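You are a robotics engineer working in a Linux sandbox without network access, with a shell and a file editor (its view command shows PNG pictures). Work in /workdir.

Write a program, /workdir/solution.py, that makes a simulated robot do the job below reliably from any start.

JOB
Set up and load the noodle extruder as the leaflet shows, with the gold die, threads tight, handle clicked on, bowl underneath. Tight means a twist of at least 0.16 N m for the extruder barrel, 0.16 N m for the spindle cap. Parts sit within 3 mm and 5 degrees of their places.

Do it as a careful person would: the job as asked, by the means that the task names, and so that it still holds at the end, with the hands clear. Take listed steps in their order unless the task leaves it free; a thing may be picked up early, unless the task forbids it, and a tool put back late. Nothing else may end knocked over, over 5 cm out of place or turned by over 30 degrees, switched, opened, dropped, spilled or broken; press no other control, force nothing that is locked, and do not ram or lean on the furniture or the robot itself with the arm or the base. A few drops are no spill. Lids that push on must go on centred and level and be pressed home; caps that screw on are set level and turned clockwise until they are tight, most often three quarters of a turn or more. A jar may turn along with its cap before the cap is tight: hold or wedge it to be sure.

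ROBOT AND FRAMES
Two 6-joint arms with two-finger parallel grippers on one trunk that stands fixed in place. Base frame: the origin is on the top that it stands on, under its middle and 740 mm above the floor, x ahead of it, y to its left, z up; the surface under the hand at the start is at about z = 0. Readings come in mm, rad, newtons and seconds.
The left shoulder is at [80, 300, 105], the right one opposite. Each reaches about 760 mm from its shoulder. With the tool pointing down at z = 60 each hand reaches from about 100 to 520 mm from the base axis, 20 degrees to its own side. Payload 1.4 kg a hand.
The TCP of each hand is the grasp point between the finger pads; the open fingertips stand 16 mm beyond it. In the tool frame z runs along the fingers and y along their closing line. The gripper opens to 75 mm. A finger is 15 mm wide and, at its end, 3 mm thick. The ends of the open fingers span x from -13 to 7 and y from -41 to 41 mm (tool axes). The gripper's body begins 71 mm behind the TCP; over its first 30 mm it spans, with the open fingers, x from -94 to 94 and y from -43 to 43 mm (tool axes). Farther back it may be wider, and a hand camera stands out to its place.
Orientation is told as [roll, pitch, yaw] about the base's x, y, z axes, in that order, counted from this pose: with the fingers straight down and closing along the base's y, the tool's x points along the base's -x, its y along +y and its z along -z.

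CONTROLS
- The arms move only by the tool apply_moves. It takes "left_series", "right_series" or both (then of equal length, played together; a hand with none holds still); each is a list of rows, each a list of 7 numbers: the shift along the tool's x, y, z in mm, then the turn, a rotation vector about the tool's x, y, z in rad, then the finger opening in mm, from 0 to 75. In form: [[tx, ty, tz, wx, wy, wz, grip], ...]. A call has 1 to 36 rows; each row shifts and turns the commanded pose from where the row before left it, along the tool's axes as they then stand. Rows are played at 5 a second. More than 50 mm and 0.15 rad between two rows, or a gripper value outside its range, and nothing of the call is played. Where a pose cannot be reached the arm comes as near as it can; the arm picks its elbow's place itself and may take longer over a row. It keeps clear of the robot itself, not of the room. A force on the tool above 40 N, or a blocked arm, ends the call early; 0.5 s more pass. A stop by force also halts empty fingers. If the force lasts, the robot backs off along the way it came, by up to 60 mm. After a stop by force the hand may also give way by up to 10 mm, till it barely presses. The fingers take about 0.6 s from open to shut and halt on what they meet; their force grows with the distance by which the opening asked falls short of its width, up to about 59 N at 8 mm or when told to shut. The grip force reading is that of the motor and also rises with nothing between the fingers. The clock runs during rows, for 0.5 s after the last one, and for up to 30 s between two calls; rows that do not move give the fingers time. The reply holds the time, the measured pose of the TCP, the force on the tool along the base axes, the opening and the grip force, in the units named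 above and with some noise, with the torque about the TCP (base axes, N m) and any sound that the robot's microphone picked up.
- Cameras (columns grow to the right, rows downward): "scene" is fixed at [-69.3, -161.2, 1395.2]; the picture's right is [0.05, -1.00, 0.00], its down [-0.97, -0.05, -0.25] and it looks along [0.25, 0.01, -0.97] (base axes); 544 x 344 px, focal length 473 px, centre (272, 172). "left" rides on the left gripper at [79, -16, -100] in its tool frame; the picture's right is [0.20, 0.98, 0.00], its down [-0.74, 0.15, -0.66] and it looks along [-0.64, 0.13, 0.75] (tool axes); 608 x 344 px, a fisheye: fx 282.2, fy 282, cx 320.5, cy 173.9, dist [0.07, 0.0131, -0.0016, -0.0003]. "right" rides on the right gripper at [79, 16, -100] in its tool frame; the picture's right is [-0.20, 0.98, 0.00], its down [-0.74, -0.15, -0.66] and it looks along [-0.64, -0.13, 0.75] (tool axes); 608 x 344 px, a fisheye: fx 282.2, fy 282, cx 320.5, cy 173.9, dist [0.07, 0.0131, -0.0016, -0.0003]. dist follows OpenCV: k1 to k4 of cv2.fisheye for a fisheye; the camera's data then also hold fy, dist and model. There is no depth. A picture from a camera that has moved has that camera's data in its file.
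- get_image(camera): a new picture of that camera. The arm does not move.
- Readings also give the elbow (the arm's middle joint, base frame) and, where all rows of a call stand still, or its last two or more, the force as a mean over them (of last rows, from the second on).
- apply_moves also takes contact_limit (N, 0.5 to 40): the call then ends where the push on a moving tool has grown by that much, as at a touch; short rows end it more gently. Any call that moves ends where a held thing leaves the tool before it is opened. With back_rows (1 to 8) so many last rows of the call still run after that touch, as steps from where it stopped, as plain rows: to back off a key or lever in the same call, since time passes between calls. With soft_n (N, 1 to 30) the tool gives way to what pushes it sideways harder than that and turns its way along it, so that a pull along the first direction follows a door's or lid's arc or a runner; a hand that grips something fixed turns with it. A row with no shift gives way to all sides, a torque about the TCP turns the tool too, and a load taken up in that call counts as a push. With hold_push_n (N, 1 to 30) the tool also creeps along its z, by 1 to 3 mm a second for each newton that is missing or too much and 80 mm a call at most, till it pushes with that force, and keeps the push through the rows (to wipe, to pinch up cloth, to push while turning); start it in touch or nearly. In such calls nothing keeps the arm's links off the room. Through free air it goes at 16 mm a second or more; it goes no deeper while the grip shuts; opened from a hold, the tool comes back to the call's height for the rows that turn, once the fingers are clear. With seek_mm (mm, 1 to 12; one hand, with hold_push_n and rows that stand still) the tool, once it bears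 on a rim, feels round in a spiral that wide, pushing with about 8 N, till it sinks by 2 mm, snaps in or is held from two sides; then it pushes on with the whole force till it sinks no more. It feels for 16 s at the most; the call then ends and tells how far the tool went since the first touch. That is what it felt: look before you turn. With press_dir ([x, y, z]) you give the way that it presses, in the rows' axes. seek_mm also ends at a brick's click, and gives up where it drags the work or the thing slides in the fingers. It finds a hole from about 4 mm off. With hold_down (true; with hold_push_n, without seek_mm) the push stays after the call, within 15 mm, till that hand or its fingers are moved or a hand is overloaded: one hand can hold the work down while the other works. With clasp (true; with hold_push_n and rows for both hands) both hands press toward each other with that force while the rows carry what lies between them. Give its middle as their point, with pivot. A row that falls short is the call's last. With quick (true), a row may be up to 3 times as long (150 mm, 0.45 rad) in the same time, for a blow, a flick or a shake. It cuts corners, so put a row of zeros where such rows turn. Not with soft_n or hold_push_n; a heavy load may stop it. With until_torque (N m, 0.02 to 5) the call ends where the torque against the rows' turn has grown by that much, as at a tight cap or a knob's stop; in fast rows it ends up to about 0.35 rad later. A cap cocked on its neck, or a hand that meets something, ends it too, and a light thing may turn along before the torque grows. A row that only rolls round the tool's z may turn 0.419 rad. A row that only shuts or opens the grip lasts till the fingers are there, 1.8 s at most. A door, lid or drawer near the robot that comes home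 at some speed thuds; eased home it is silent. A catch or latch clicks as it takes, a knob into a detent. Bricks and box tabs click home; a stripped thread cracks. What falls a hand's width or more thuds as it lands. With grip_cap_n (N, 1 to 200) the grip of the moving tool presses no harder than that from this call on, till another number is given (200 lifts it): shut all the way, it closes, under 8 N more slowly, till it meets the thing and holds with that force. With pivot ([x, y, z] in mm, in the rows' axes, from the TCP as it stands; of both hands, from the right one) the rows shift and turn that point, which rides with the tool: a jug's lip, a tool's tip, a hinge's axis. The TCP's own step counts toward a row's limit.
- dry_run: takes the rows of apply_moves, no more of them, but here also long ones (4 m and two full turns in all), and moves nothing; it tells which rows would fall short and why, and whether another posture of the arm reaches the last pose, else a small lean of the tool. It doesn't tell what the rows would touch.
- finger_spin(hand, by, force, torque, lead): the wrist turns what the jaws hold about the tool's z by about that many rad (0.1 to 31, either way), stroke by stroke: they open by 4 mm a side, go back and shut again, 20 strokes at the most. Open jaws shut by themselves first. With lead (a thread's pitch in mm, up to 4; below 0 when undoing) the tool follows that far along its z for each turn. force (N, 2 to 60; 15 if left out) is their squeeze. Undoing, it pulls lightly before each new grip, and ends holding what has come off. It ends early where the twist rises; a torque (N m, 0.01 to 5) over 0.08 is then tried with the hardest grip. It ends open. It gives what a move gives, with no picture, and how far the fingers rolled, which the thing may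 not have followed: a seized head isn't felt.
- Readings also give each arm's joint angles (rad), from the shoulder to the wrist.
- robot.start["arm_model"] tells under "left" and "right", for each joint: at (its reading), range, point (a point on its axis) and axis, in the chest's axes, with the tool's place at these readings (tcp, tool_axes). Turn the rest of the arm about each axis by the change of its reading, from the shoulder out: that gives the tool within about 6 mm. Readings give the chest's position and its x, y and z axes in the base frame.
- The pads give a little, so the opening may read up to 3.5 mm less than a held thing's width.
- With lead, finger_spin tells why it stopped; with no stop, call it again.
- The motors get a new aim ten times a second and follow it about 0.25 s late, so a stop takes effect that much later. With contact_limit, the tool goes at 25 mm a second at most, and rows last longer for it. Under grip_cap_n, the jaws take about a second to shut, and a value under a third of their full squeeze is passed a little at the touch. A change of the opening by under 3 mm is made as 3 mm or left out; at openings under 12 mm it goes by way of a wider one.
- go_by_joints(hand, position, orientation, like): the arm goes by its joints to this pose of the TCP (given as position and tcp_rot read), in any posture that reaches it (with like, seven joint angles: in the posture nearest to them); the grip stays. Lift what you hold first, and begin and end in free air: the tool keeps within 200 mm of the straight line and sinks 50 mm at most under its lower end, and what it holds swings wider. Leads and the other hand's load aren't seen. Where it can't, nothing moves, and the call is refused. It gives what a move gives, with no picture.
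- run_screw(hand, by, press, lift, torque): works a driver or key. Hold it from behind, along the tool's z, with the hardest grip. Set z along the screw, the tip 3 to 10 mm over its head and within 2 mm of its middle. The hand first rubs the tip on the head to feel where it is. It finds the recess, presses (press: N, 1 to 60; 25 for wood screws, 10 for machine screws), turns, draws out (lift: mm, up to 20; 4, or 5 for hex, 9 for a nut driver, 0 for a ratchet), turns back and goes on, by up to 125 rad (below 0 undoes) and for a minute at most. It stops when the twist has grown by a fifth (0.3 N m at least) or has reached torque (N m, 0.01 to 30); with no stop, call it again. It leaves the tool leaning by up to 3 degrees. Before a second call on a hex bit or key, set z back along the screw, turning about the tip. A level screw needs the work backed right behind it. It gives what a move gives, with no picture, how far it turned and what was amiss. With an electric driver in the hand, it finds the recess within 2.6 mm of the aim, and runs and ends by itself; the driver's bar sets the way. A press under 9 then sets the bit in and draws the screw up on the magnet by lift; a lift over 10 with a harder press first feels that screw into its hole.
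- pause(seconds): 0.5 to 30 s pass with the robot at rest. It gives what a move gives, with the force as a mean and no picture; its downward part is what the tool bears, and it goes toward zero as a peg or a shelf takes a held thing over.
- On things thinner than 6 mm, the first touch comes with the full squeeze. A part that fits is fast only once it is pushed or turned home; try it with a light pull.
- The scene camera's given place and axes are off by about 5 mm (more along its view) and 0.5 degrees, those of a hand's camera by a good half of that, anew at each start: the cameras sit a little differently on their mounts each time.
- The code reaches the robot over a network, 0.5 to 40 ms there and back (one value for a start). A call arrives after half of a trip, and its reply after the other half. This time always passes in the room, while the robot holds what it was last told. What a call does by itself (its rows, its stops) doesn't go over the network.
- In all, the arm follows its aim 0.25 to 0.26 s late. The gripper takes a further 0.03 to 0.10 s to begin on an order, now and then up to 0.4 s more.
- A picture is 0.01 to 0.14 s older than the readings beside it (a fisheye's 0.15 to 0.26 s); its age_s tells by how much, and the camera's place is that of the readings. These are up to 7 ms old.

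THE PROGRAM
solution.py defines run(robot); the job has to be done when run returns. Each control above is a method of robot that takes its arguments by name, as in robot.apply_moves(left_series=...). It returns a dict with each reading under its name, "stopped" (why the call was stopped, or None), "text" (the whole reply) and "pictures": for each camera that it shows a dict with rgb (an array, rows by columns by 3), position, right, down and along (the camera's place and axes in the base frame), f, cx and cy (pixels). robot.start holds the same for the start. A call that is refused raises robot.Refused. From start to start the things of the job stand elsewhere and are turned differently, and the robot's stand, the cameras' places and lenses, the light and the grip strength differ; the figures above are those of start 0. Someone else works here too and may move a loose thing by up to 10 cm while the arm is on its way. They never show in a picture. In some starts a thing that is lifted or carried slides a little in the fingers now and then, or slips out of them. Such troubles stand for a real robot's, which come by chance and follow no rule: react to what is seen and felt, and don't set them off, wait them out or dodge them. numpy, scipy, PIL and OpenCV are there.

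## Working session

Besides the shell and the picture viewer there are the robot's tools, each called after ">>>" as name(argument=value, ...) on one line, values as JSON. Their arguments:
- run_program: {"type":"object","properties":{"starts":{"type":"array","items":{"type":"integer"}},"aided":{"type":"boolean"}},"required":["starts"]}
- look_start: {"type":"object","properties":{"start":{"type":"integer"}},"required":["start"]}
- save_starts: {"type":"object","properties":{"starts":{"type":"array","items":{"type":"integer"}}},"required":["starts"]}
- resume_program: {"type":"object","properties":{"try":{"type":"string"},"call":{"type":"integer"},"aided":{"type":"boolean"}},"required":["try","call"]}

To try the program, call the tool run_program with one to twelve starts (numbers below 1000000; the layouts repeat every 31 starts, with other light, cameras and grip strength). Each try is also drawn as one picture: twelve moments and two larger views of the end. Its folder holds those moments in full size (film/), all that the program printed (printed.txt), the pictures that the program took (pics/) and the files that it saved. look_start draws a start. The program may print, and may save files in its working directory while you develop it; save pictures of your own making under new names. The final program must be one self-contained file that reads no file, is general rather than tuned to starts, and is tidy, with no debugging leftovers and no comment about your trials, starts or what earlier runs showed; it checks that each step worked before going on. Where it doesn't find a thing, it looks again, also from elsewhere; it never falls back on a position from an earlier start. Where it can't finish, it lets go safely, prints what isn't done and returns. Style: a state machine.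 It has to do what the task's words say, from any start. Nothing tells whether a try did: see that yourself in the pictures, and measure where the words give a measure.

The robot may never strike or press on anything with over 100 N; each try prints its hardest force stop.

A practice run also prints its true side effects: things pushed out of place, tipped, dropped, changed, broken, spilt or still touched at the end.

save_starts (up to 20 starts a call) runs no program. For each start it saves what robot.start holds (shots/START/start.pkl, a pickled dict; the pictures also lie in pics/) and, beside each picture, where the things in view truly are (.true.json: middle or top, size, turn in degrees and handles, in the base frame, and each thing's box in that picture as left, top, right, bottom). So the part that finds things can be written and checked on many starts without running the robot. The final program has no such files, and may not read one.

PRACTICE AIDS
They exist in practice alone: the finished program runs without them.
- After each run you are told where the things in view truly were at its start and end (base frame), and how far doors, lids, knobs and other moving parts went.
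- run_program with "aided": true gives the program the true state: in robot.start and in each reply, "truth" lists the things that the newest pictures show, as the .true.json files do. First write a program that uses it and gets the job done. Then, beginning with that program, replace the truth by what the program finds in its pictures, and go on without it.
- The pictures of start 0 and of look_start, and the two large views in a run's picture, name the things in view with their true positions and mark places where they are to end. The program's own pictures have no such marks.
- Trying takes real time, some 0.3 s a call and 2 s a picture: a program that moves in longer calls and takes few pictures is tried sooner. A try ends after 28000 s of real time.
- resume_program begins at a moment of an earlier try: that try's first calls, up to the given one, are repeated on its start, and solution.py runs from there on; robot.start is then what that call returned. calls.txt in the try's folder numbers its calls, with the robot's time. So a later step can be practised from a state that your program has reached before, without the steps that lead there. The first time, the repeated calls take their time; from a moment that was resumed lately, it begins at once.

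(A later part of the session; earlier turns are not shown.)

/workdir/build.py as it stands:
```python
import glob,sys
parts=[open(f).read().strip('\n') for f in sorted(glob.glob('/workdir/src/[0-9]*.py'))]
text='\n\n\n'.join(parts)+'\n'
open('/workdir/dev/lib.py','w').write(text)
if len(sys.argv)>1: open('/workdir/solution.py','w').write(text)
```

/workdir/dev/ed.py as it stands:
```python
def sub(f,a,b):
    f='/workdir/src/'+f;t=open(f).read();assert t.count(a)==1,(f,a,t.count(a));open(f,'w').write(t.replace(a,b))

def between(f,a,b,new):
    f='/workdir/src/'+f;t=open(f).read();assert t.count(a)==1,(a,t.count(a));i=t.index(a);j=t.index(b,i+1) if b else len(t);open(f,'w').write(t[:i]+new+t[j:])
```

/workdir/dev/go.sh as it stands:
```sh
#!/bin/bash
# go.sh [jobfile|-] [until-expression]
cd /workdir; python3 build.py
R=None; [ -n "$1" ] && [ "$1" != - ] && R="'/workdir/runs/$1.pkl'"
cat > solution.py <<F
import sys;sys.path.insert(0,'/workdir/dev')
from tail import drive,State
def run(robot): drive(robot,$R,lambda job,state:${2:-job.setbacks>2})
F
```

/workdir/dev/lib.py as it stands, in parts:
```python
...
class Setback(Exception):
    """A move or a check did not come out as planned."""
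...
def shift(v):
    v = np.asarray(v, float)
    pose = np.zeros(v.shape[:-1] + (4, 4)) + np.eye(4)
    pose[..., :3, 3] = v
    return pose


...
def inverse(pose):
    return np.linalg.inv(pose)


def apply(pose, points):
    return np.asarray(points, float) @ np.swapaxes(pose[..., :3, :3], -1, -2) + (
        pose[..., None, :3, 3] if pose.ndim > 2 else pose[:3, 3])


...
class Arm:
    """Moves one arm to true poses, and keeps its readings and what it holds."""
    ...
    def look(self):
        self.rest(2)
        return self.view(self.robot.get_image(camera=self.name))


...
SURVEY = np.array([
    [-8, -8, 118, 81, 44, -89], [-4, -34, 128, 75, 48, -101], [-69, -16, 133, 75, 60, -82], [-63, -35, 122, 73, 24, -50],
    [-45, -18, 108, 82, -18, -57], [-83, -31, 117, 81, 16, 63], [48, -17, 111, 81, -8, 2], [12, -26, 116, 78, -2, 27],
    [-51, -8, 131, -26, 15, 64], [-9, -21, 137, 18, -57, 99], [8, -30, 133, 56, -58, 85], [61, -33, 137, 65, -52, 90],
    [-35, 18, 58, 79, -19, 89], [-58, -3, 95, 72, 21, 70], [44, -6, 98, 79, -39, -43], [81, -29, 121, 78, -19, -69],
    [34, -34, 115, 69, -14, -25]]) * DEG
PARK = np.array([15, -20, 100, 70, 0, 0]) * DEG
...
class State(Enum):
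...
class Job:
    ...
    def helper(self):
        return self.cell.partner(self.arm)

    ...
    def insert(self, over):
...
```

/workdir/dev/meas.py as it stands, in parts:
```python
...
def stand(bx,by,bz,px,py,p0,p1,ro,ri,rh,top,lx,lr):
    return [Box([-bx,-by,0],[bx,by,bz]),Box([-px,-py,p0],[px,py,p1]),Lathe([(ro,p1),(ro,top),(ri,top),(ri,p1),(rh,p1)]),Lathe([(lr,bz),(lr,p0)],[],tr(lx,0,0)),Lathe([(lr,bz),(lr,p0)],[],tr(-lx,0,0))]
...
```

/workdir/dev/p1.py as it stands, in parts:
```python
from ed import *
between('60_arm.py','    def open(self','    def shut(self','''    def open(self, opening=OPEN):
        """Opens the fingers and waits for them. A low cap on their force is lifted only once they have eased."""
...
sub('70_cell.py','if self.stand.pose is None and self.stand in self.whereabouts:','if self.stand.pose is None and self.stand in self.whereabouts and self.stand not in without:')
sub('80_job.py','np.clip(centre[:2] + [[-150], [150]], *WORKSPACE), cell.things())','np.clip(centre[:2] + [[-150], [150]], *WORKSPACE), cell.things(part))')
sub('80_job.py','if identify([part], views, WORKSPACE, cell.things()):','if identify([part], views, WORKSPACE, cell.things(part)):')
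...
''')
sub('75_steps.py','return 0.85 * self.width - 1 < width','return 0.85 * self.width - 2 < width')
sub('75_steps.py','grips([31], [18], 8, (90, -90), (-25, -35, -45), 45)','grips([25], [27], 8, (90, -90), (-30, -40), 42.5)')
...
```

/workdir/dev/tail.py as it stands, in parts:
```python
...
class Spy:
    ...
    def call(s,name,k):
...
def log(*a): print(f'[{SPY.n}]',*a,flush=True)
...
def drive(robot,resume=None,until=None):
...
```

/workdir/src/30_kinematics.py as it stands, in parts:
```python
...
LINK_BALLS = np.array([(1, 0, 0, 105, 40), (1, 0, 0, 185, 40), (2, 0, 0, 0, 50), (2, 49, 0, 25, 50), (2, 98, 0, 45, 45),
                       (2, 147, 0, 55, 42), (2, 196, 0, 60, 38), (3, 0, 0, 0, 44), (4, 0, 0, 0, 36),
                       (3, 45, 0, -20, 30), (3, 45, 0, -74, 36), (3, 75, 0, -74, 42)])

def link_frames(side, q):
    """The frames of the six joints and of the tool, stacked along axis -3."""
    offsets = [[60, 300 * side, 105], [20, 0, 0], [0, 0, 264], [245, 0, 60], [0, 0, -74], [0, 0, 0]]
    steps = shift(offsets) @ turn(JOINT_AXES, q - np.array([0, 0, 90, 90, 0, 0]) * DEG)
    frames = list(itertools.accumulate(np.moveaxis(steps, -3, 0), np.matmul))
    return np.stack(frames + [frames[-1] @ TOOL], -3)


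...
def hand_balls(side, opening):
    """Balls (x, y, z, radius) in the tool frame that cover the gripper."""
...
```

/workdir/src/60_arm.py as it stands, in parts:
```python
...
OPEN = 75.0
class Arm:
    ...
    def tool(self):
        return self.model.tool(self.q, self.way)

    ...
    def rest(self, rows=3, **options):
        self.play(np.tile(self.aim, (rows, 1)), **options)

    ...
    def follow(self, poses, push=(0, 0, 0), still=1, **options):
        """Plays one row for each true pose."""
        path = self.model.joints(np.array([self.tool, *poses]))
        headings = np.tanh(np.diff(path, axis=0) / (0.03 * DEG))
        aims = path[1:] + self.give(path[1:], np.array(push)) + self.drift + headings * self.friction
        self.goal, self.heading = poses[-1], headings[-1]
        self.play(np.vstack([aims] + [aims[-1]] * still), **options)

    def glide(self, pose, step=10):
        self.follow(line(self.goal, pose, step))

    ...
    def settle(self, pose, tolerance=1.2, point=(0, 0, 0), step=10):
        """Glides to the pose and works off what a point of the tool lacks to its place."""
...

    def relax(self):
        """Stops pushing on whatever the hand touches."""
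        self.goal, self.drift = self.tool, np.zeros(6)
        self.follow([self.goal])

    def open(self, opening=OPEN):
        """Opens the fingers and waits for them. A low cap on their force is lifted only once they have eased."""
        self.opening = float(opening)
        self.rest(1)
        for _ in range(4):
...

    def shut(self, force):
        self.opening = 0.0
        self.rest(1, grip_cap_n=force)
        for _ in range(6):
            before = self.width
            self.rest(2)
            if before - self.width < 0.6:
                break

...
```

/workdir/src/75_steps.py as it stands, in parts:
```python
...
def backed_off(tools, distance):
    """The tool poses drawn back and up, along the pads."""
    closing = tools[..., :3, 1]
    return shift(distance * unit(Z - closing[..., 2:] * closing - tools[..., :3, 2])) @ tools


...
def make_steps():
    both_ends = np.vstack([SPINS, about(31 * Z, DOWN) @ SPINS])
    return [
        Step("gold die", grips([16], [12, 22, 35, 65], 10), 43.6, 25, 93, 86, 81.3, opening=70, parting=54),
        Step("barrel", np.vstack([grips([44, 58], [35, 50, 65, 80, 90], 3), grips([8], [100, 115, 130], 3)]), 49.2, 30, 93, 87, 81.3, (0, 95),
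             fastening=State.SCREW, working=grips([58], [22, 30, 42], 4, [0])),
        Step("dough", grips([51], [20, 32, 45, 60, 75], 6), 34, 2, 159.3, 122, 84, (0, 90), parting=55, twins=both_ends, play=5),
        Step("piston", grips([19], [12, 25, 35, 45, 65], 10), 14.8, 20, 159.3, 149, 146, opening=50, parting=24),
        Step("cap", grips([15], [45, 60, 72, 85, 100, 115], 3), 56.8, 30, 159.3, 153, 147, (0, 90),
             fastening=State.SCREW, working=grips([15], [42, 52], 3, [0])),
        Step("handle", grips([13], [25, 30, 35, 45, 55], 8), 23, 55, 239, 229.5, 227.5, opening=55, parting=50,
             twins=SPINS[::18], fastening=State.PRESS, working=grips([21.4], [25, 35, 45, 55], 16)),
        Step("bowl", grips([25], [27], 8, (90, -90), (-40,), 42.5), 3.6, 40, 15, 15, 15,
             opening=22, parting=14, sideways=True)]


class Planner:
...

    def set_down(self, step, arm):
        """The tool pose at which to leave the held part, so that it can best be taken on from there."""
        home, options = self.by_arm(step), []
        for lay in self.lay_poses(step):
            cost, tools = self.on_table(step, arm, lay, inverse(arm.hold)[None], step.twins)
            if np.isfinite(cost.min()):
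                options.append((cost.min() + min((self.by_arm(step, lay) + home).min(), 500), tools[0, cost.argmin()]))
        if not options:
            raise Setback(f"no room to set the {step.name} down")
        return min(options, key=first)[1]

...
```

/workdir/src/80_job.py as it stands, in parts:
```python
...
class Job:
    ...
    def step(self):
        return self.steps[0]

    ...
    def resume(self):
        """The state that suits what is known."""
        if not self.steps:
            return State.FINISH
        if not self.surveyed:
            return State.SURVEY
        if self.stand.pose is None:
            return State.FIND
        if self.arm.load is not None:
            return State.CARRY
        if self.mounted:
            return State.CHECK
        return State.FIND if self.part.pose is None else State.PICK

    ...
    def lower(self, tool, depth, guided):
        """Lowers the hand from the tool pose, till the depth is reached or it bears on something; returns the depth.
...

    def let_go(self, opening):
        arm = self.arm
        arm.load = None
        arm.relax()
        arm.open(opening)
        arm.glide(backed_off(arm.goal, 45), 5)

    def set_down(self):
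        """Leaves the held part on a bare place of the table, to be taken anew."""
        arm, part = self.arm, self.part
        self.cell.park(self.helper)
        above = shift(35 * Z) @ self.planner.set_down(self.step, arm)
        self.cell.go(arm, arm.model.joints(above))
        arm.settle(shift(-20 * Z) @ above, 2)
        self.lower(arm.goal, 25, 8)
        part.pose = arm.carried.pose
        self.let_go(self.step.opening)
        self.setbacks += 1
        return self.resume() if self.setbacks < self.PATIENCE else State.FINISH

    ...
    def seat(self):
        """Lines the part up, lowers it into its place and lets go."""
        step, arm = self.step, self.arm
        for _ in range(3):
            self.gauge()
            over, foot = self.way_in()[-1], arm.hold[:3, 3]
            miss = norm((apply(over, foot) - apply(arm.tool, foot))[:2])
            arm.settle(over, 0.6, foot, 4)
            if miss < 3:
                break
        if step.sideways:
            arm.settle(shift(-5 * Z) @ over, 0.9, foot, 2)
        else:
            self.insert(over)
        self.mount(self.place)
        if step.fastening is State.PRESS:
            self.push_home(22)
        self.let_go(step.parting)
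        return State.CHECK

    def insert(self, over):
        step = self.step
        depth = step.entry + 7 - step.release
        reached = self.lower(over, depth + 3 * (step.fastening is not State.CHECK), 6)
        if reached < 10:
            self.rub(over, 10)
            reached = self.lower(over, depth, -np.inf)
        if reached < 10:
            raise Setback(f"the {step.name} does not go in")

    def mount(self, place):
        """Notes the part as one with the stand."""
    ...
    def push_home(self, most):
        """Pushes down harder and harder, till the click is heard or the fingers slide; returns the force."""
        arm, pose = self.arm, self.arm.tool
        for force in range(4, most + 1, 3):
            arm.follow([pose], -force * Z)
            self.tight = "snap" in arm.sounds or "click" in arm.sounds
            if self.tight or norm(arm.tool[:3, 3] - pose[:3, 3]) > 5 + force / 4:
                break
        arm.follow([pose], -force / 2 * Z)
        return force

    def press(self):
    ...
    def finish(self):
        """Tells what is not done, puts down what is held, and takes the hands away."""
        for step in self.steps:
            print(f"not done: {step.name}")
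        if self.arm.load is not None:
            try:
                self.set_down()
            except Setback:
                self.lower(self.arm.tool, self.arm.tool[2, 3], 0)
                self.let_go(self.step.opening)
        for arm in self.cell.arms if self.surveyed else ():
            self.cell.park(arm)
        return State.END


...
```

View /workdir/view/a.png

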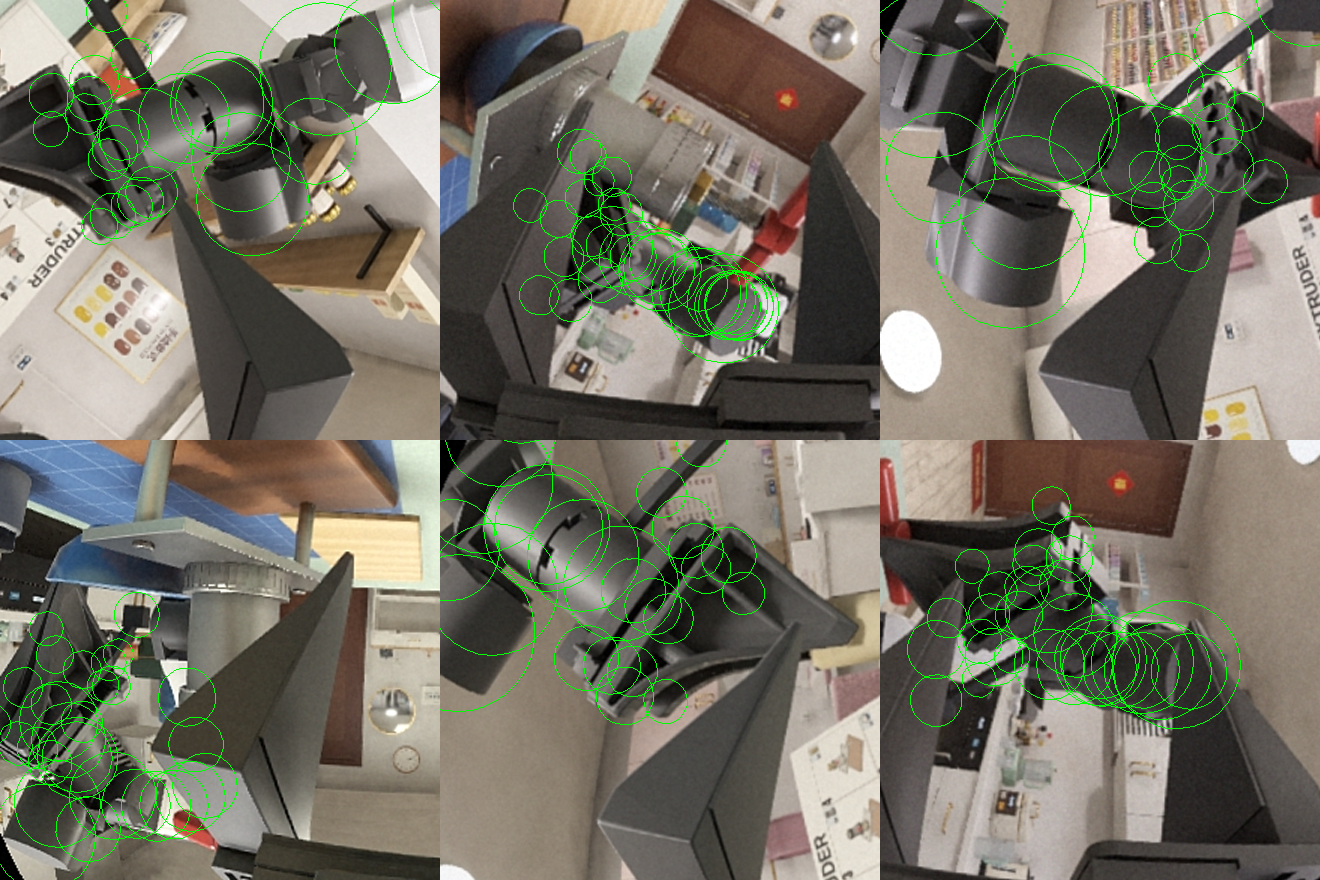

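```bash
cd /workdir/dev; python3 - <<'EOF'
from ed import *
sub('30_kinematics.py','(3, 0, 0, 0, 44), (4, 0, 0, 0, 36),\n                       (3, 45, 0, -20, 30), (3, 45, 0, -74, 36), (3, 75, 0, -74, 42)])','(3, 0, 0, 0, 42), (3, 28, 0, -42, 28),\n                       (3, 70, 0, -74, 41), (4, 0, 0, 0, 36)])')
EOF
cd ..; python3 build.py; cd dev; (python3 t19.py 1 $(seq 0 15) > /tmp/a.txt & python3 t19.py 1 $(seq 16 30) > /tmp/b.txt; wait); cat /tmp/a.txt /tmp/b.txt | grep -E "FAIL|RELAY|NOSTR" | cut -c1-220;  cat /tmp/a.txt /tmp/b.txt | awk -F'|' '{printf "%s", $7}'; python3 - <<'EOF'
from lib import *
for q in [*SURVEY,PARK]:
    f=link_frames(1,q);p=apply(f[3],[70,0,-74]);print(p.round(),end=' ')
EOF
```

```text
4 [261. -61.] 9s gold l4 1.7 | barr l0 inf RELAY sr140 | doug r4 1.2 | pist r4 1.4 | cap r5 3.0 sl130 | hand r6 3.8 | bowl r0 1.9
14 [279.  44.] 11s gold l0 2.3 | barr l0 inf RELAY sl140 | doug r4 1.2 | pist r4 1.3 | cap l4 1.8 sr135 | hand r4 6.8 | bowl r0 2.1
15 [267.   3.] 11s gold l2 1.9 | barr l0 inf RELAY sr140 | doug r4 1.2 | pist r4 1.4 | cap l6 1.5 sr130 | hand r4 5.4 | bowl r1 1.5
16 [305. 184.] 10s gold l4 1.8 | barr l0 inf RELAY sl140 | doug r6 1.8 | pist r6 1.5 | cap l4 1.3 sl125 | hand l6 2.5 | bowl r1 1.4
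18 [274.  20.] 3s gold l2 1.8 | barr l3 1.3 sl140 | doug r4 1.2 | pist r6 1.2 | cap l6 1.8 sl135 | hand r0 inf RELAY | bowl r1 1.9
19 [319. 212.] 6s gold l2 1.8 | barr l18 3.2 sl140 | doug l4 1.2 | pist l4 1.7 | cap l0 inf RELAY sl125 | hand l6 2.2 | bowl r1 1.7
27 [266. 109.] 11s gold l2 1.9 | barr l0 inf RELAY sl140 | doug r4 1.2 | pist r6 1.2 | cap l4 1.4 sr130 | hand l6 4.3 | bowl r1 1.6
 bowl r1 1.3 bowl r1 1.6 bowl r1 1.4 bowl r1 1.4 bowl r0 1.9 bowl r0 1.3 bowl r0 1.5 bowl r1 1.3 bowl r1 1.2 bowl r1 1.8 bowl r1 1.4 bowl r0 1.8 bowl r0 1.7 bowl r1 1.8 bowl r0 2.1 bowl r1 1.5 bowl r1 1.4 bowl r1 1.7 bowl r1 1.9 bowl r1 1.7 bowl r1 1.4 bowl r1 1.4 bowl r1 1.9 bowl r1 1.1 bowl r1 1.3 bowl r1 1.7 bowl r1 1.4 bowl r1 1.6 bowl r1 1.3 bowl r1 1.4 bowl r0 1.7[346. 260. 253.] [263. 286. 307.] [148.  70. 214.] [151. 121. 348.] [246. 114. 353.] [ 85.  92. 352.] [239. 499. 333.] [288. 348. 344.] [251.  64. 344.] [330. 257. 297.] [290. 332. 293.] [162. 485. 266.] [404.  59. 436.] [241.  11. 368.] [290. 522. 357.] [ 95. 518. 327.] [228. 413. 392.] [309. 367. 426.] 
```

```bash
cd /workdir; sed -n '/^\[372\]/,/^\[402\]/p' runs/037_start53/out.txt | cut -c1-200; python3 build.py; cat > solution.py <<'EOF'
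import sys;sys.path.insert(0,'/workdir/dev')
import tail
from tail import *
def logged(s,**k):
    r=s.call('apply_moves',k);key=[n for n in k if n.endswith('series')][0];h=key[:-7]
    log(h,k[key][-1][-1],k.get('grip_cap_n'),r['time'],r[h+'_grip_width'],r[h+'_grip_force'],r[h+'_force'],r[h+'_position'],r['text'][:150] if k[key][-1][-1]==55 else '')
    return r
Spy.apply_moves=logged
o=Arm.open
def op(s,opening=75):
    J=sys._getframe(1).f_locals['self'];T=inverse(J.stand.pose)@s.tool;b=hand_balls(s.side,s.width)[:10];log(np.c_[apply(T,b[:,:3]),b[:,3]].round())
    o(s,opening);s.look();J.helper.look()
Arm.open=op
def run(robot): drive(robot,'/workdir/runs/035_start53/jobs/372.pkl',lambda job,state:state is State.CHECK)
EOF
```

```text
[372] == SEAT dough t=0 real=0 cpu=1
[380]   fit#1 n1 dough 0.72 d[-0.3 -0.2  0.3] r2.7
[380]   fit#2 n1 stand 0.76 d[ 0.1 -0.5 -0.3] r0.1 dough 0.79 d[ 0. -0.  0.] r2.4
[380]   CLOSE#3 dough c [  0.1  -1.3 197.3] tilt 0.4 true c [  0.3  -2.  196.5] tilt 0 eyes [  36 -133  236] [ -85 -212  261] [-160   44  326]
[381]   settled [ 0.  -0.4 -0.3]
[395]   lower 44.4/44.3 off [-0.4  0.2] F [0.2 0.3 0.1]
[401]   OPEN 55 41.5
[402] == CHECK dough t=895 real=50 cpu=3
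```

>>> resume_program(try="035_start53", call=372, aided=true)

```text
start 53: the program ran to its end; ended at 884 s after 25 calls; force stops 0; side effects: nx dough is still touched; picture: runs/039_start53/film.png
truly, at the start (base frame, mm): noodle extruder stand middle [293.0, -115.0, 47.0], turned -85.0 degrees; round hole die middle [221.0, 261.0, 15.0], turned 96.0 degrees; buckwheat dough roll middle [358.0, -255.0, 39.0], turned 166.0 degrees; extruder piston middle [247.0, -326.0, 16.0], turned 70.0 degrees; blue noodle bowl middle [399.0, -546.0, 23.0], turned 22.0 degrees; extruder barrel middle [381.0, 61.0, 32.0], turned 28.0 degrees; spindle cap middle [349.0, 193.0, 37.0], turned -70.0 degrees; spindle handle middle [324.0, -400.0, 19.0], turned -94.0 degrees; slotted die middle [305.0, 335.0, 19.0], turned -97.0 degrees; dough board middle [324.0, -394.0, 4.0], turned -94.0 degrees; extruder parts board middle [300.0, 207.0, 4.0], turned -97.0 degrees; noodle extruder leaflet middle [545.0, -123.0, 133.0], turned -91.0 degrees; purple towel middle [641.0, -540.0, 23.0], its own corners [[645.0, -459.0, 3.0], [530.0, -557.0, 9.0], [741.0, -599.0, 3.0], [609.0, -466.0, 48.0]], 27% lying open
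truly, at the end (base frame, mm): noodle extruder stand middle [293.0, -115.0, 47.0], turned -85.0 degrees; buckwheat dough roll middle [295.0, -116.0, 150.0], turned 135.0 degrees; blue noodle bowl middle [399.0, -546.0, 23.0], turned 22.0 degrees; extruder barrel middle [298.0, -114.0, 120.0], turned -15.0 degrees; spindle cap middle [349.0, 193.0, 37.0], turned -91.0 degrees; spindle handle middle [324.0, -400.0, 19.0], turned -94.0 degrees; noodle extruder leaflet middle [545.0, -123.0, 133.0], turned -91.0 degrees; dough board middle [324.0, -394.0, 4.0], turned -94.0 degrees; extruder parts board middle [300.0, 207.0, 4.0], turned -97.0 degrees; slotted die middle [305.0, 335.0, 19.0], turned -97.0 degrees
```

```bash
cd /workdir; tail -32 runs/039_start53/out.txt | cut -c1-260; ls runs/039_start53/pics | tail -4; python3 -c "
import cv2,glob,numpy as np
f=sorted(glob.glob('runs/039_start53/pics/*t.png'))[-2:];cv2.imwrite('view/a.png',np.vstack([cv2.resize(cv2.imread(x),None,fx=1.6,fy=1.6) for x in f]))"
```

```text
[386] right 0.0 None 875.9 32.6 3.1 [0.4, 1.0, 0.7] [297.2, -122.7, 200.9] 
[387] right 0.0 None 876.6 32.6 3.7 [0.8, 1.2, 0.5] [297.8, -122.8, 198.8] 
[388] right 0.0 None 877.4 32.6 3.7 [0.5, 1.3, 1.2] [297.2, -122.4, 196.9] 
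[389] right 0.0 None 878.1 32.6 3.0 [1.1, 1.4, 1.1] [297.0, -123.2, 192.0] 
[390] right 0.0 None 878.9 32.6 3.5 [2.4, 0.1, 1.5] [296.7, -122.6, 186.8] 
[391] right 0.0 None 879.7 32.6 2.9 [2.0, 1.9, 1.5] [296.6, -122.9, 182.3] 
[392] right 0.0 None 880.4 32.6 2.8 [1.3, 2.9, 3.4] [297.5, -123.0, 176.7] 
[393] right 0.0 None 881.2 32.6 3.4 [2.2, 2.6, 2.3] [297.1, -122.8, 171.9] 
[394] right 0.0 None 881.9 32.6 3.5 [0.5, 0.8, 1.4] [297.7, -122.9, 169.9] 
[395] right 0.0 None 882.7 32.6 3.6 [1.9, 2.6, 2.8] [297.1, -122.9, 168.4] 
[396] right 0.0 None 883.4 32.6 2.9 [-0.1, 0.5, -0.3] [297.5, -123.1, 166.7] 
[396]   lower 44.1/44.3 off [-0.1 -0.3] F [-0.1  0.5 -0.3]
[397] right 0.0 None 884.4 32.6 2.6 [-0.1, -0.6, -1.3] [295.4, -124.8, 163.5] 
Traceback (most recent call last):
  File "/workdir/dev/tail.py", line 94, in drive
    state=job.advance(state)
  File "/workdir/dev/lib.py", line 1496, in advance
    return getattr(self, state.name.lower())()
           ~~~~~~~~~~~~~~~~~~~~~~~~~~~~~~~~~^^
  File "/workdir/dev/lib.py", line 1724, in seat
    self.let_go(step.parting)
    ~~~~~~~~~~~^^^^^^^^^^^^^^
  File "/workdir/dev/lib.py", line 1639, in let_go
    arm.open(opening)
    ~~~~~~~~^^^^^^^^^
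  File "/workdir/dev/tail.py", line 41, in g
    r=f(*a,**k);after(r,*a,**k);return r
  File "solution.py", line 11, in op
    J=sys._getframe(1).f_locals['self'];T=inverse(J.stand.pose)@s.tool;b=hand_balls(s.side,s.width)[:10];log(np.c_[apply(T,b[:,:3]),b[:,3]].round())
      ~~~~~~~~~~~~~~~~~~~~~~~~~^^^^^^^^
KeyError: "local variable ''self'' is not defined"
[397] END ['dough', 'piston', 'cap', 'handle', 'bowl'] t=884 real=40
425_left.json
425_left.png
427_right.json
427_right.png
```

View /workdir/view/a.png

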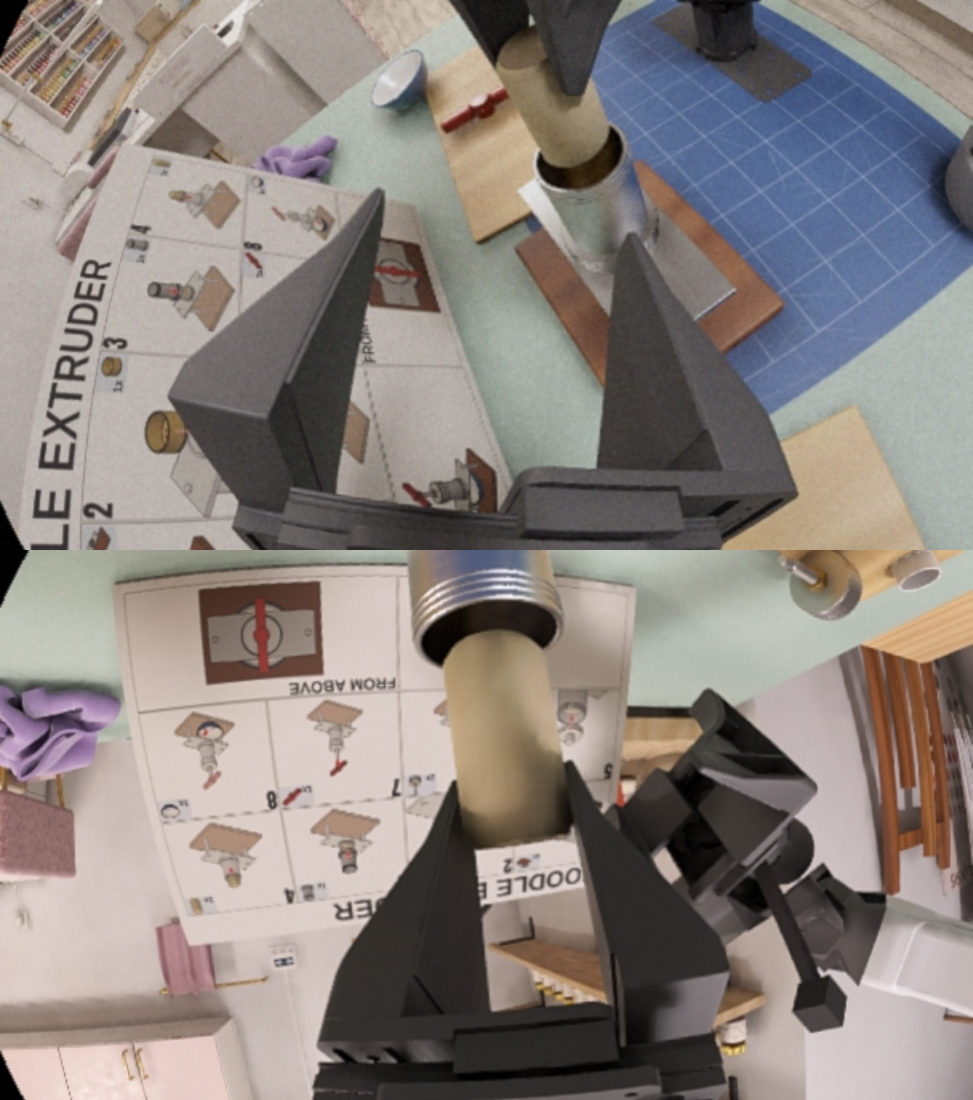

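```bash
cd /workdir/dev; python3 - <<'EOF'
from ed import *
between('60_arm.py','    def relax(self','    def shut(self','''    def relax(self):
        """Stops pushing on whatever the hand touches."""
        self.follow([self.tool])

    def open(self, opening=OPEN):
        self.opening = float(opening)
        self.rest(3)

''')
between('80_job.py','    def let_go(self','    def set_down(self','''    def let_go(self, opening):
        """Opens the fingers and draws them back; straight up at first, if they are boxed in."""
        arm = self.arm
        arm.open(opening)
        arm.load = None
        if arm.width < opening - 5:
            arm.open(max(0, arm.width - 3))
            arm.glide(shift(15 * Z) @ arm.goal, 5)
        arm.glide(backed_off(arm.goal, 45), 5)

''')
sub('80_job.py','''        self.lower(arm.goal, 25, 8)
''','''        self.lower(arm.goal, 25, 8)
        arm.relax()
''')
sub('80_job.py','arm.settle(shift(-5 * Z) @ over, 0.9, foot, 2)','arm.settle(shift(-3 * Z) @ over, 0.6, foot, 2)')
sub('80_job.py','''            raise Setback(f"the {step.name} does not go in")
''','''            raise Setback(f"the {step.name} does not go in")
        self.arm.relax()
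''')
sub('80_job.py','''        arm.follow([pose], -force / 2 * Z)
''','''        arm.follow([pose], -force / 2 * Z)
        arm.relax()
''')
sub('80_job.py','''            return State.SURVEY
        arm.relax()
''','''            return State.SURVEY
        arm.drift = np.zeros(6)
        arm.relax()
''')
sub('80_job.py','''                self.lower(self.arm.tool, self.arm.tool[2, 3], 0)
''','''                self.lower(self.arm.tool, self.arm.tool[2, 3], 0)
                self.arm.relax()
''')
sub('75_steps.py','34, 2, 159.3, 122, 84','34, 2, 159.3, 130, 84')
EOF
cd ..; dev/go.sh - 'job.setbacks>5'; : > /tmp/mem.log
```

```text
(no output)
```

>>> run_program(starts=[62,63,64,65,66,67,68,69], aided=true)

```text
start 62: the program ran to its end; ended at 1957 s after 969 calls; force stops 0; side effects: none; picture: runs/040_start62/film.png
truly, at the start (base frame, mm): noodle extruder stand middle [300.0, -34.0, 47.0], turned -91.0 degrees; round hole die middle [439.0, 204.0, 11.0], turned -8.0 degrees; buckwheat dough roll middle [247.0, -182.0, 39.0], turned -46.0 degrees; extruder piston middle [346.0, -182.0, 20.0], turned -38.0 degrees; blue noodle bowl middle [382.0, -480.0, 23.0], turned 95.0 degrees; extruder barrel middle [355.0, 121.0, 36.0], turned 123.0 degrees; spindle cap middle [241.0, 127.0, 24.0], turned 49.0 degrees; spindle handle middle [300.0, -351.0, 19.0], turned -90.0 degrees; extruder parts board middle [309.0, 247.0, 4.0], turned -95.0 degrees; slotted die middle [311.0, 376.0, 19.0], turned -95.0 degrees; dough board middle [300.0, -345.0, 4.0], turned -90.0 degrees; noodle extruder leaflet middle [593.0, -61.0, 133.0], turned -82.0 degrees; purple towel middle [641.0, -490.0, 23.0], its own corners [[645.0, -409.0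, 3.0], [530.0, -507.0, 9.0], [741.0, -549.0, 3.0], [609.0, -416.0, 48.0]], 27% lying open
truly, at the end (base frame, mm): noodle extruder stand middle [300.0, -34.0, 47.0], turned -91.0 degrees; blue noodle bowl middle [307.0, -33.0, 35.0], turned 134.0 degrees; extruder barrel middle [305.0, -34.0, 120.0], turned 58.0 degrees; spindle cap middle [305.0, -34.0, 193.0], turned 97.0 degrees; spindle handle middle [305.0, -34.0, 239.0], turned -81.0 degrees; slotted die middle [311.0, 376.0, 19.0], turned -95.0 degrees; dough board middle [300.0, -345.0, 4.0], turned -90.0 degrees; extruder parts board middle [309.0, 247.0, 4.0], turned -95.0 degrees; purple towel middle [641.0, -490.0, 23.0], its own corners [[645.0, -409.0, 3.0], [530.0, -507.0, 9.0], [741.0, -549.0, 3.0], [609.0, -416.0, 48.0]], 27% lying open; noodle extruder leaflet middle [593.0, -61.0, 133.0], turned -82.0 degrees
truly, parts that move: noodle press thickness dial turns from 0 (shut) to 100 (open) degrees: 0 at the start, 0 to 0 on the way, 0 at the end

start 63: the program ran to its end; ended at 1134 s after 584 calls; force stops 0; side effects: nx piston is still touched; picture: runs/040_start63/film.png
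truly, at the start (base frame, mm): noodle extruder stand middle [276.0, 152.0, 47.0], turned -90.0 degrees; round hole die middle [373.0, 482.0, 15.0], turned -125.0 degrees; buckwheat dough roll middle [266.0, -79.0, 39.0], turned 114.0 degrees; extruder piston middle [97.0, -136.0, 12.0], turned 167.0 degrees; blue noodle bowl middle [269.0, -240.0, 26.0], turned -91.0 degrees; extruder barrel middle [295.0, 400.0, 36.0], turned 79.0 degrees; spindle cap middle [237.0, 292.0, 37.0], turned -74.0 degrees; spindle handle middle [276.0, -144.0, 19.0], turned -91.0 degrees; noodle extruder leaflet middle [514.0, 172.0, 133.0], turned -84.0 degrees; purple towel middle [591.0, -290.0, 23.0], its own corners [[595.0, -209.0, 3.0], [480.0, -307.0, 9.0], [691.0, -349.0, 3.0], [559.0, -216.0, 48.0]], 27% lying open; extruder parts board middle [289.0, 452.0, 4.0], turned -90.0 degrees; dough board middle [276.0, -138.0, 4.0], turned -91.0 degrees; slotted die middle [280.0, 580.0, 19.0], turned -90.0 degrees; noodle press thickness dial middle [798.0, 490.0, 150.0], turned to 0.0 degrees (shut 0.0, open 100.0)
truly, at the end (base frame, mm): noodle extruder stand middle [276.0, 152.0, 47.0], turned -91.0 degrees; buckwheat dough roll middle [279.0, 152.0, 115.0], turned 161.0 degrees; extruder piston middle [269.0, 165.0, 231.0], turned -146.0 degrees; blue noodle bowl middle [269.0, -240.0, 26.0], turned -91.0 degrees; extruder barrel middle [281.0, 152.0, 120.0], turned 156.0 degrees; spindle cap middle [129.0, 46.0, 27.0], turned 104.0 degrees; spindle handle middle [276.0, -144.0, 19.0], turned -91.0 degrees; extruder parts board middle [289.0, 452.0, 4.0], turned -90.0 degrees; noodle extruder leaflet middle [514.0, 172.0, 133.0], turned -84.0 degrees; slotted die middle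 [280.0, 580.0, 19.0], turned -90.0 degrees; dough board middle [276.0, -138.0, 4.0], turned -91.0 degrees
truly, parts that move: noodle press thickness dial turns from 0 (shut) to 100 (open) degrees: 0 at the start, 0 to 0 on the way, 0 at the end

start 64: the program ran to its end; ended at 1592 s after 783 calls; force stops 0; side effects: none; picture: runs/040_start64/film.png
truly, at the start (base frame, mm): noodle extruder stand middle [293.0, 13.0, 47.0], turned -86.0 degrees; round hole die middle [336.0, 371.0, 19.0], turned 93.0 degrees; buckwheat dough roll middle [255.0, -199.0, 39.0], turned 100.0 degrees; extruder piston middle [356.0, -120.0, 18.0], turned -76.0 degrees; blue noodle bowl middle [295.0, -397.0, 26.0], turned -90.0 degrees; extruder barrel middle [320.0, 172.0, 36.0], turned 74.0 degrees; spindle cap middle [389.0, 294.0, 29.0], turned 171.0 degrees; spindle handle middle [300.0, -301.0, 19.0], turned -90.0 degrees; dough board middle [300.0, -295.0, 4.0], turned -90.0 degrees; extruder parts board middle [296.0, 301.0, 4.0], turned -88.0 degrees; slotted die middle [281.0, 429.0, 19.0], turned -88.0 degrees; purple towel middle [641.0, -440.0, 23.0], its own corners [[645.0, -359.0, 3.0], [530.0, -457.0, 9.0], [741.0, -499.0, 3.0], [609.0, -366.0, 48.0]], 27% lying open; noodle extruder leaflet middle [530.0, -16.0, 133.0], turned -84.0 degrees
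truly, at the end (base frame, mm): noodle extruder stand middle [292.0, 13.0, 47.0], turned -86.0 degrees; blue noodle bowl middle [296.0, 13.0, 35.0], turned 11.0 degrees; extruder barrel middle [297.0, 13.0, 120.0], turned 141.0 degrees; spindle cap middle [297.0, 13.0, 193.0], turned 93.0 degrees; spindle handle middle [297.0, 13.0, 239.0], turned -76.0 degrees; dough board middle [300.0, -295.0, 4.0], turned -90.0 degrees; slotted die middle [281.0, 429.0, 19.0], turned -88.0 degrees; extruder parts board middle [296.0, 301.0, 4.0], turned -88.0 degrees; purple towel middle [641.0, -440.0, 23.0], its own corners [[645.0, -359.0, 3.0], [530.0, -457.0, 9.0], [741.0, -499.0, 3.0], [609.0, -366.0, 48.0]], 27% lying open; noodle extruder leaflet middle [530.0, -16.0, 133.0], turned -84.0 degrees

start 65: the program ran to its end; ended at 1157 s after 584 calls; force stops 0; side effects: nx piston is still touched; picture: runs/040_start65/film.png
truly, at the start (base frame, mm): noodle extruder stand middle [290.0, 5.0, 47.0], turned -90.0 degrees; round hole die middle [201.0, 305.0, 17.0], turned -158.0 degrees; buckwheat dough roll middle [303.0, -219.0, 39.0], turned -102.0 degrees; extruder piston middle [230.0, -134.0, 18.0], turned -130.0 degrees; blue noodle bowl middle [389.0, -363.0, 26.0], turned -83.0 degrees; extruder barrel middle [232.0, 159.0, 32.0], turned -158.0 degrees; spindle cap middle [365.0, 250.0, 29.0], turned -70.0 degrees; spindle handle middle [321.0, -293.0, 19.0], turned -83.0 degrees; dough board middle [320.0, -287.0, 4.0], turned -83.0 degrees; extruder parts board middle [278.0, 300.0, 4.0], turned -71.0 degrees; slotted die middle [227.0, 418.0, 19.0], turned -71.0 degrees; purple towel middle [641.0, -440.0, 23.0], its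 own corners [[645.0, -359.0, 3.0], [530.0, -457.0, 9.0], [741.0, -499.0, 3.0], [609.0, -366.0, 48.0]], 27% lying open; noodle extruder leaflet middle [584.0, -34.0, 133.0], turned -88.0 degrees
truly, at the end (base frame, mm): noodle extruder stand middle [290.0, 6.0, 47.0], turned -91.0 degrees; buckwheat dough roll middle [294.0, 7.0, 115.0], turned -23.0 degrees; extruder piston middle [299.0, 12.0, 206.0], turned 179.0 degrees; blue noodle bowl middle [389.0, -363.0, 26.0], turned -83.0 degrees; extruder barrel middle [295.0, 6.0, 120.0], turned 168.0 degrees; spindle cap middle [365.0, 250.0, 29.0], turned -70.0 degrees; spindle handle middle [321.0, -293.0, 19.0], turned -83.0 degrees; noodle extruder leaflet middle [584.0, -34.0, 133.0], turned -88.0 degrees; dough board middle [321.0, -287.0, 4.0], turned -83.0 degrees; extruder parts board middle [278.0, 300.0, 4.0], turned -71.0 degrees

start 66: the program ran to its end; ended at 1870 s after 891 calls; force stops 0; side effects: nx dough broken; picture: runs/040_start66/film.png
truly, at the start (base frame, mm): noodle extruder stand middle [256.0, -61.0, 47.0], turned -94.0 degrees; round hole die middle [378.0, 277.0, 19.0], turned 139.0 degrees; buckwheat dough roll middle [360.0, -256.0, 39.0], turned 158.0 degrees; extruder piston middle [285.0, -269.0, 20.0], turned 178.0 degrees; blue noodle bowl middle [295.0, -447.0, 26.0], turned -90.0 degrees; extruder barrel middle [445.0, 91.0, 28.0], turned -2.0 degrees; spindle cap middle [232.0, 59.0, 21.0], turned -84.0 degrees; spindle handle middle [300.0, -351.0, 19.0], turned -90.0 degrees; extruder parts board middle [314.0, 273.0, 4.0], turned -93.0 degrees; dough board middle [300.0, -345.0, 4.0], turned -90.0 degrees; slotted die middle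 [310.0, 402.0, 19.0], turned -93.0 degrees; noodle extruder leaflet middle [573.0, -67.0, 133.0], turned -90.0 degrees; purple towel middle [641.0, -490.0, 23.0], its own corners [[645.0, -409.0, 3.0], [530.0, -507.0, 9.0], [741.0, -549.0, 3.0], [609.0, -416.0, 48.0]], 27% lying open
truly, at the end (base frame, mm): noodle extruder stand middle [256.0, -61.0, 47.0], turned -94.0 degrees; blue noodle bowl middle [261.0, -61.0, 35.0], turned 24.0 degrees; extruder barrel middle [261.0, -61.0, 120.0], turned -33.0 degrees; spindle cap middle [261.0, -61.0, 193.0], turned -91.0 degrees; spindle handle middle [261.0, -61.0, 239.0], turned -73.0 degrees; slotted die middle [310.0, 402.0, 19.0], turned -93.0 degrees; dough board middle [300.0, -345.0, 4.0], turned -90.0 degrees; extruder parts board middle [314.0, 273.0, 4.0], turned -93.0 degrees; purple towel middle [641.0, -490.0, 23.0], its own corners [[645.0, -409.0, 3.0], [530.0, -507.0, 9.0], [741.0, -549.0, 3.0], [609.0, -416.0, 48.0]], 27% lying open; noodle extruder leaflet middle [574.0, -68.0, 133.0], turned -90.0 degrees
truly, parts that move: noodle press thickness dial turns from 0 (shut) to 100 (open) degrees: 0 at the start, 0 to 0 on the way, 0 at the end

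start 67: the program ran to its end; ended at 1822 s after 831 calls; force stops 0; side effects: none; picture: runs/040_start67/film.png
truly, at the start (base frame, mm): noodle extruder stand middle [262.0, 205.0, 47.0], turned -115.0 degrees; round hole die middle [403.0, 571.0, 16.0], turned -71.0 degrees; buckwheat dough roll middle [178.0, -42.0, 19.0], turned 90.0 degrees; extruder piston middle [342.0, 39.0, 20.0], turned 93.0 degrees; blue noodle bowl middle [382.0, -252.0, 23.0], turned -94.0 degrees; extruder barrel middle [142.0, 499.0, 28.0], turned -57.0 degrees; spindle cap middle [334.0, 411.0, 37.0], turned -48.0 degrees; spindle handle middle [300.0, -101.0, 19.0], turned -90.0 degrees; noodle extruder leaflet middle [584.0, 213.0, 133.0], turned -94.0 degrees; dough board middle [300.0, -95.0, 4.0], turned -90.0 degrees; extruder parts board middle [327.0, 530.0, 4.0], turned -81.0 degrees; purple towel middle [641.0, -240.0, 23.0], its own corners [[645.0, -159.0, 3.0], [530.0, -257.0, 9.0], [741.0, -299.0, 3.0], [609.0, -166.0, 48.0]], 27% lying open; tube lamp body middle [305.0, 205.0, -144.0], turned -90.0 degrees; lamp tube board middle [305.0, 510.0, -183.0], turned -90.0 degrees; slotted die middle [297.0, 654.0, 19.0], turned -81.0 degrees; lamp cover board middle [305.0, -100.0, -187.0], turned -90.0 degrees
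truly, at the end (base frame, mm): noodle extruder stand middle [261.0, 205.0, 47.0], turned -116.0 degrees; blue noodle bowl middle [266.0, 204.0, 35.0], turned 60.0 degrees; extruder barrel middle [266.0, 203.0, 120.0], turned -149.0 degrees; spindle cap middle [266.0, 203.0, 193.0], turned 173.0 degrees; spindle handle middle [266.0, 203.0, 239.0], turned -117.0 degrees; extruder parts board middle [327.0, 530.0, 4.0], turned -81.0 degrees; dough board middle [300.0, -95.0, 4.0], turned -90.0 degrees; noodle extruder leaflet middle [584.0, 213.0, 133.0], turned -94.0 degrees; slotted die middle [297.0, 654.0, 19.0], turned -81.0 degrees; tube lamp body middle [305.0, 205.0, -144.0], turned -90.0 degrees; purple towel middle [641.0, -240.0, 23.0], its own corners [[645.0, -159.0, 3.0], [530.0, -257.0, 9.0], [741.0, -299.0, 3.0], [609.0, -166.0, 48.0]], 27% lying open; lamp tube board middle [305.0, 510.0, -183.0], turned -90.0 degrees
truly, parts that move: noodle press thickness dial turns from 0 (shut) to 100 (open) degrees: 0 at the start, 0 to 0 on the way, 0 at the end

start 68: the program ran to its end; ended at 1568 s after 733 calls; force stops 0; side effects: none; picture: runs/040_start68/film.png
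truly, at the start (base frame, mm): noodle extruder stand middle [278.0, 48.0, 47.0], turned -105.0 degrees; round hole die middle [265.0, 277.0, 19.0], turned -146.0 degrees; buckwheat dough roll middle [330.0, -106.0, 39.0], turned 111.0 degrees; extruder piston middle [234.0, -157.0, 17.0], turned -42.0 degrees; blue noodle bowl middle [301.0, -344.0, 26.0], turned -92.0 degrees; extruder barrel middle [417.0, 211.0, 28.0], turned -49.0 degrees; spindle cap middle [213.0, 376.0, 37.0], turned 167.0 degrees; spindle handle middle [309.0, -248.0, 19.0], turned -92.0 degrees; dough board middle [309.0, -242.0, 4.0], turned -92.0 degrees; extruder parts board middle [296.0, 365.0, 4.0], turned -115.0 degrees; slotted die middle [341.0, 485.0, 19.0], turned -115.0 degrees; purple towel middle [641.0, -390.0, 23.0], its own corners [[645.0, -309.0, 3.0], [530.0, -407.0, 9.0], [741.0, -449.0, 3.0], [609.0, -316.0, 48.0]], 27% lying open; noodle extruder leaflet middle [596.0, 22.0, 133.0], turned -96.0 degrees
truly, at the end (base frame, mm): noodle extruder stand middle [279.0, 49.0, 47.0], turned -105.0 degrees; blue noodle bowl middle [283.0, 49.0, 35.0], turned -3.0 degrees; extruder barrel middle [283.0, 47.0, 120.0], turned 79.0 degrees; spindle cap middle [283.0, 47.0, 193.0], turned 44.0 degrees; spindle handle middle [283.0, 47.0, 239.0], turned -64.0 degrees; extruder parts board middle [296.0, 365.0, 4.0], turned -115.0 degrees; dough board middle [309.0, -242.0, 4.0], turned -92.0 degrees; purple towel middle [641.0, -390.0, 23.0], its own corners [[645.0, -309.0, 3.0], [530.0, -407.0, 9.0], [741.0, -449.0, 3.0], [609.0, -316.0, 48.0]], 27% lying open

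start 69: the program ran to its end; ended at 1977 s after 1028 calls; force stops 0; side effects: none; picture: runs/040_start69/film.png
truly, at the start (base frame, mm): noodle extruder stand middle [319.0, 9.0, 47.0], turned -75.0 degrees; round hole die middle [360.0, 202.0, 19.0], turned 135.0 degrees; buckwheat dough roll middle [311.0, -132.0, 39.0], turned 89.0 degrees; extruder piston middle [338.0, -215.0, 20.0], turned -93.0 degrees; blue noodle bowl middle [295.0, -397.0, 26.0], turned -90.0 degrees; extruder barrel middle [180.0, 331.0, 28.0], turned -89.0 degrees; spindle cap middle [447.0, 361.0, 21.0], turned -15.0 degrees; spindle handle middle [300.0, -301.0, 19.0], turned -90.0 degrees; extruder parts board middle [303.0, 330.0, 4.0], turned -73.0 degrees; dough board middle [300.0, -295.0, 4.0], turned -90.0 degrees; slotted die middle [255.0, 449.0, 19.0], turned -73.0 degrees; purple towel middle [641.0, -440.0, 23.0], its own corners [[645.0, -359.0, 3.0], [530.0, -457.0, 9.0], [741.0, -499.0, 3.0], [609.0, -366.0, 48.0]], 27% lying open; noodle extruder leaflet middle [559.0, 35.0, 133.0], turned -97.0 degrees
truly, at the end (base frame, mm): noodle extruder stand middle [319.0, 9.0, 47.0], turned -74.0 degrees; blue noodle bowl middle [158.0, -39.0, 18.0], turned 55.0 degrees; extruder barrel middle [324.0, 11.0, 120.0], turned 38.0 degrees; spindle cap middle [324.0, 11.0, 193.0], turned -110.0 degrees; spindle handle middle [324.0, 11.0, 239.0], turned -74.0 degrees; extruder parts board middle [303.0, 330.0, 4.0], turned -73.0 degrees; slotted die middle [255.0, 449.0, 19.0], turned -73.0 degrees; dough board middle [300.0, -295.0, 4.0], turned -90.0 degrees; noodle extruder leaflet middle [559.0, 35.0, 133.0], turned -97.0 degrees
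truly, parts that move: noodle press thickness dial turns from 0 (shut) to 100 (open) degrees: 0 at the start, 0 to 0 on the way, 0 at the end
```

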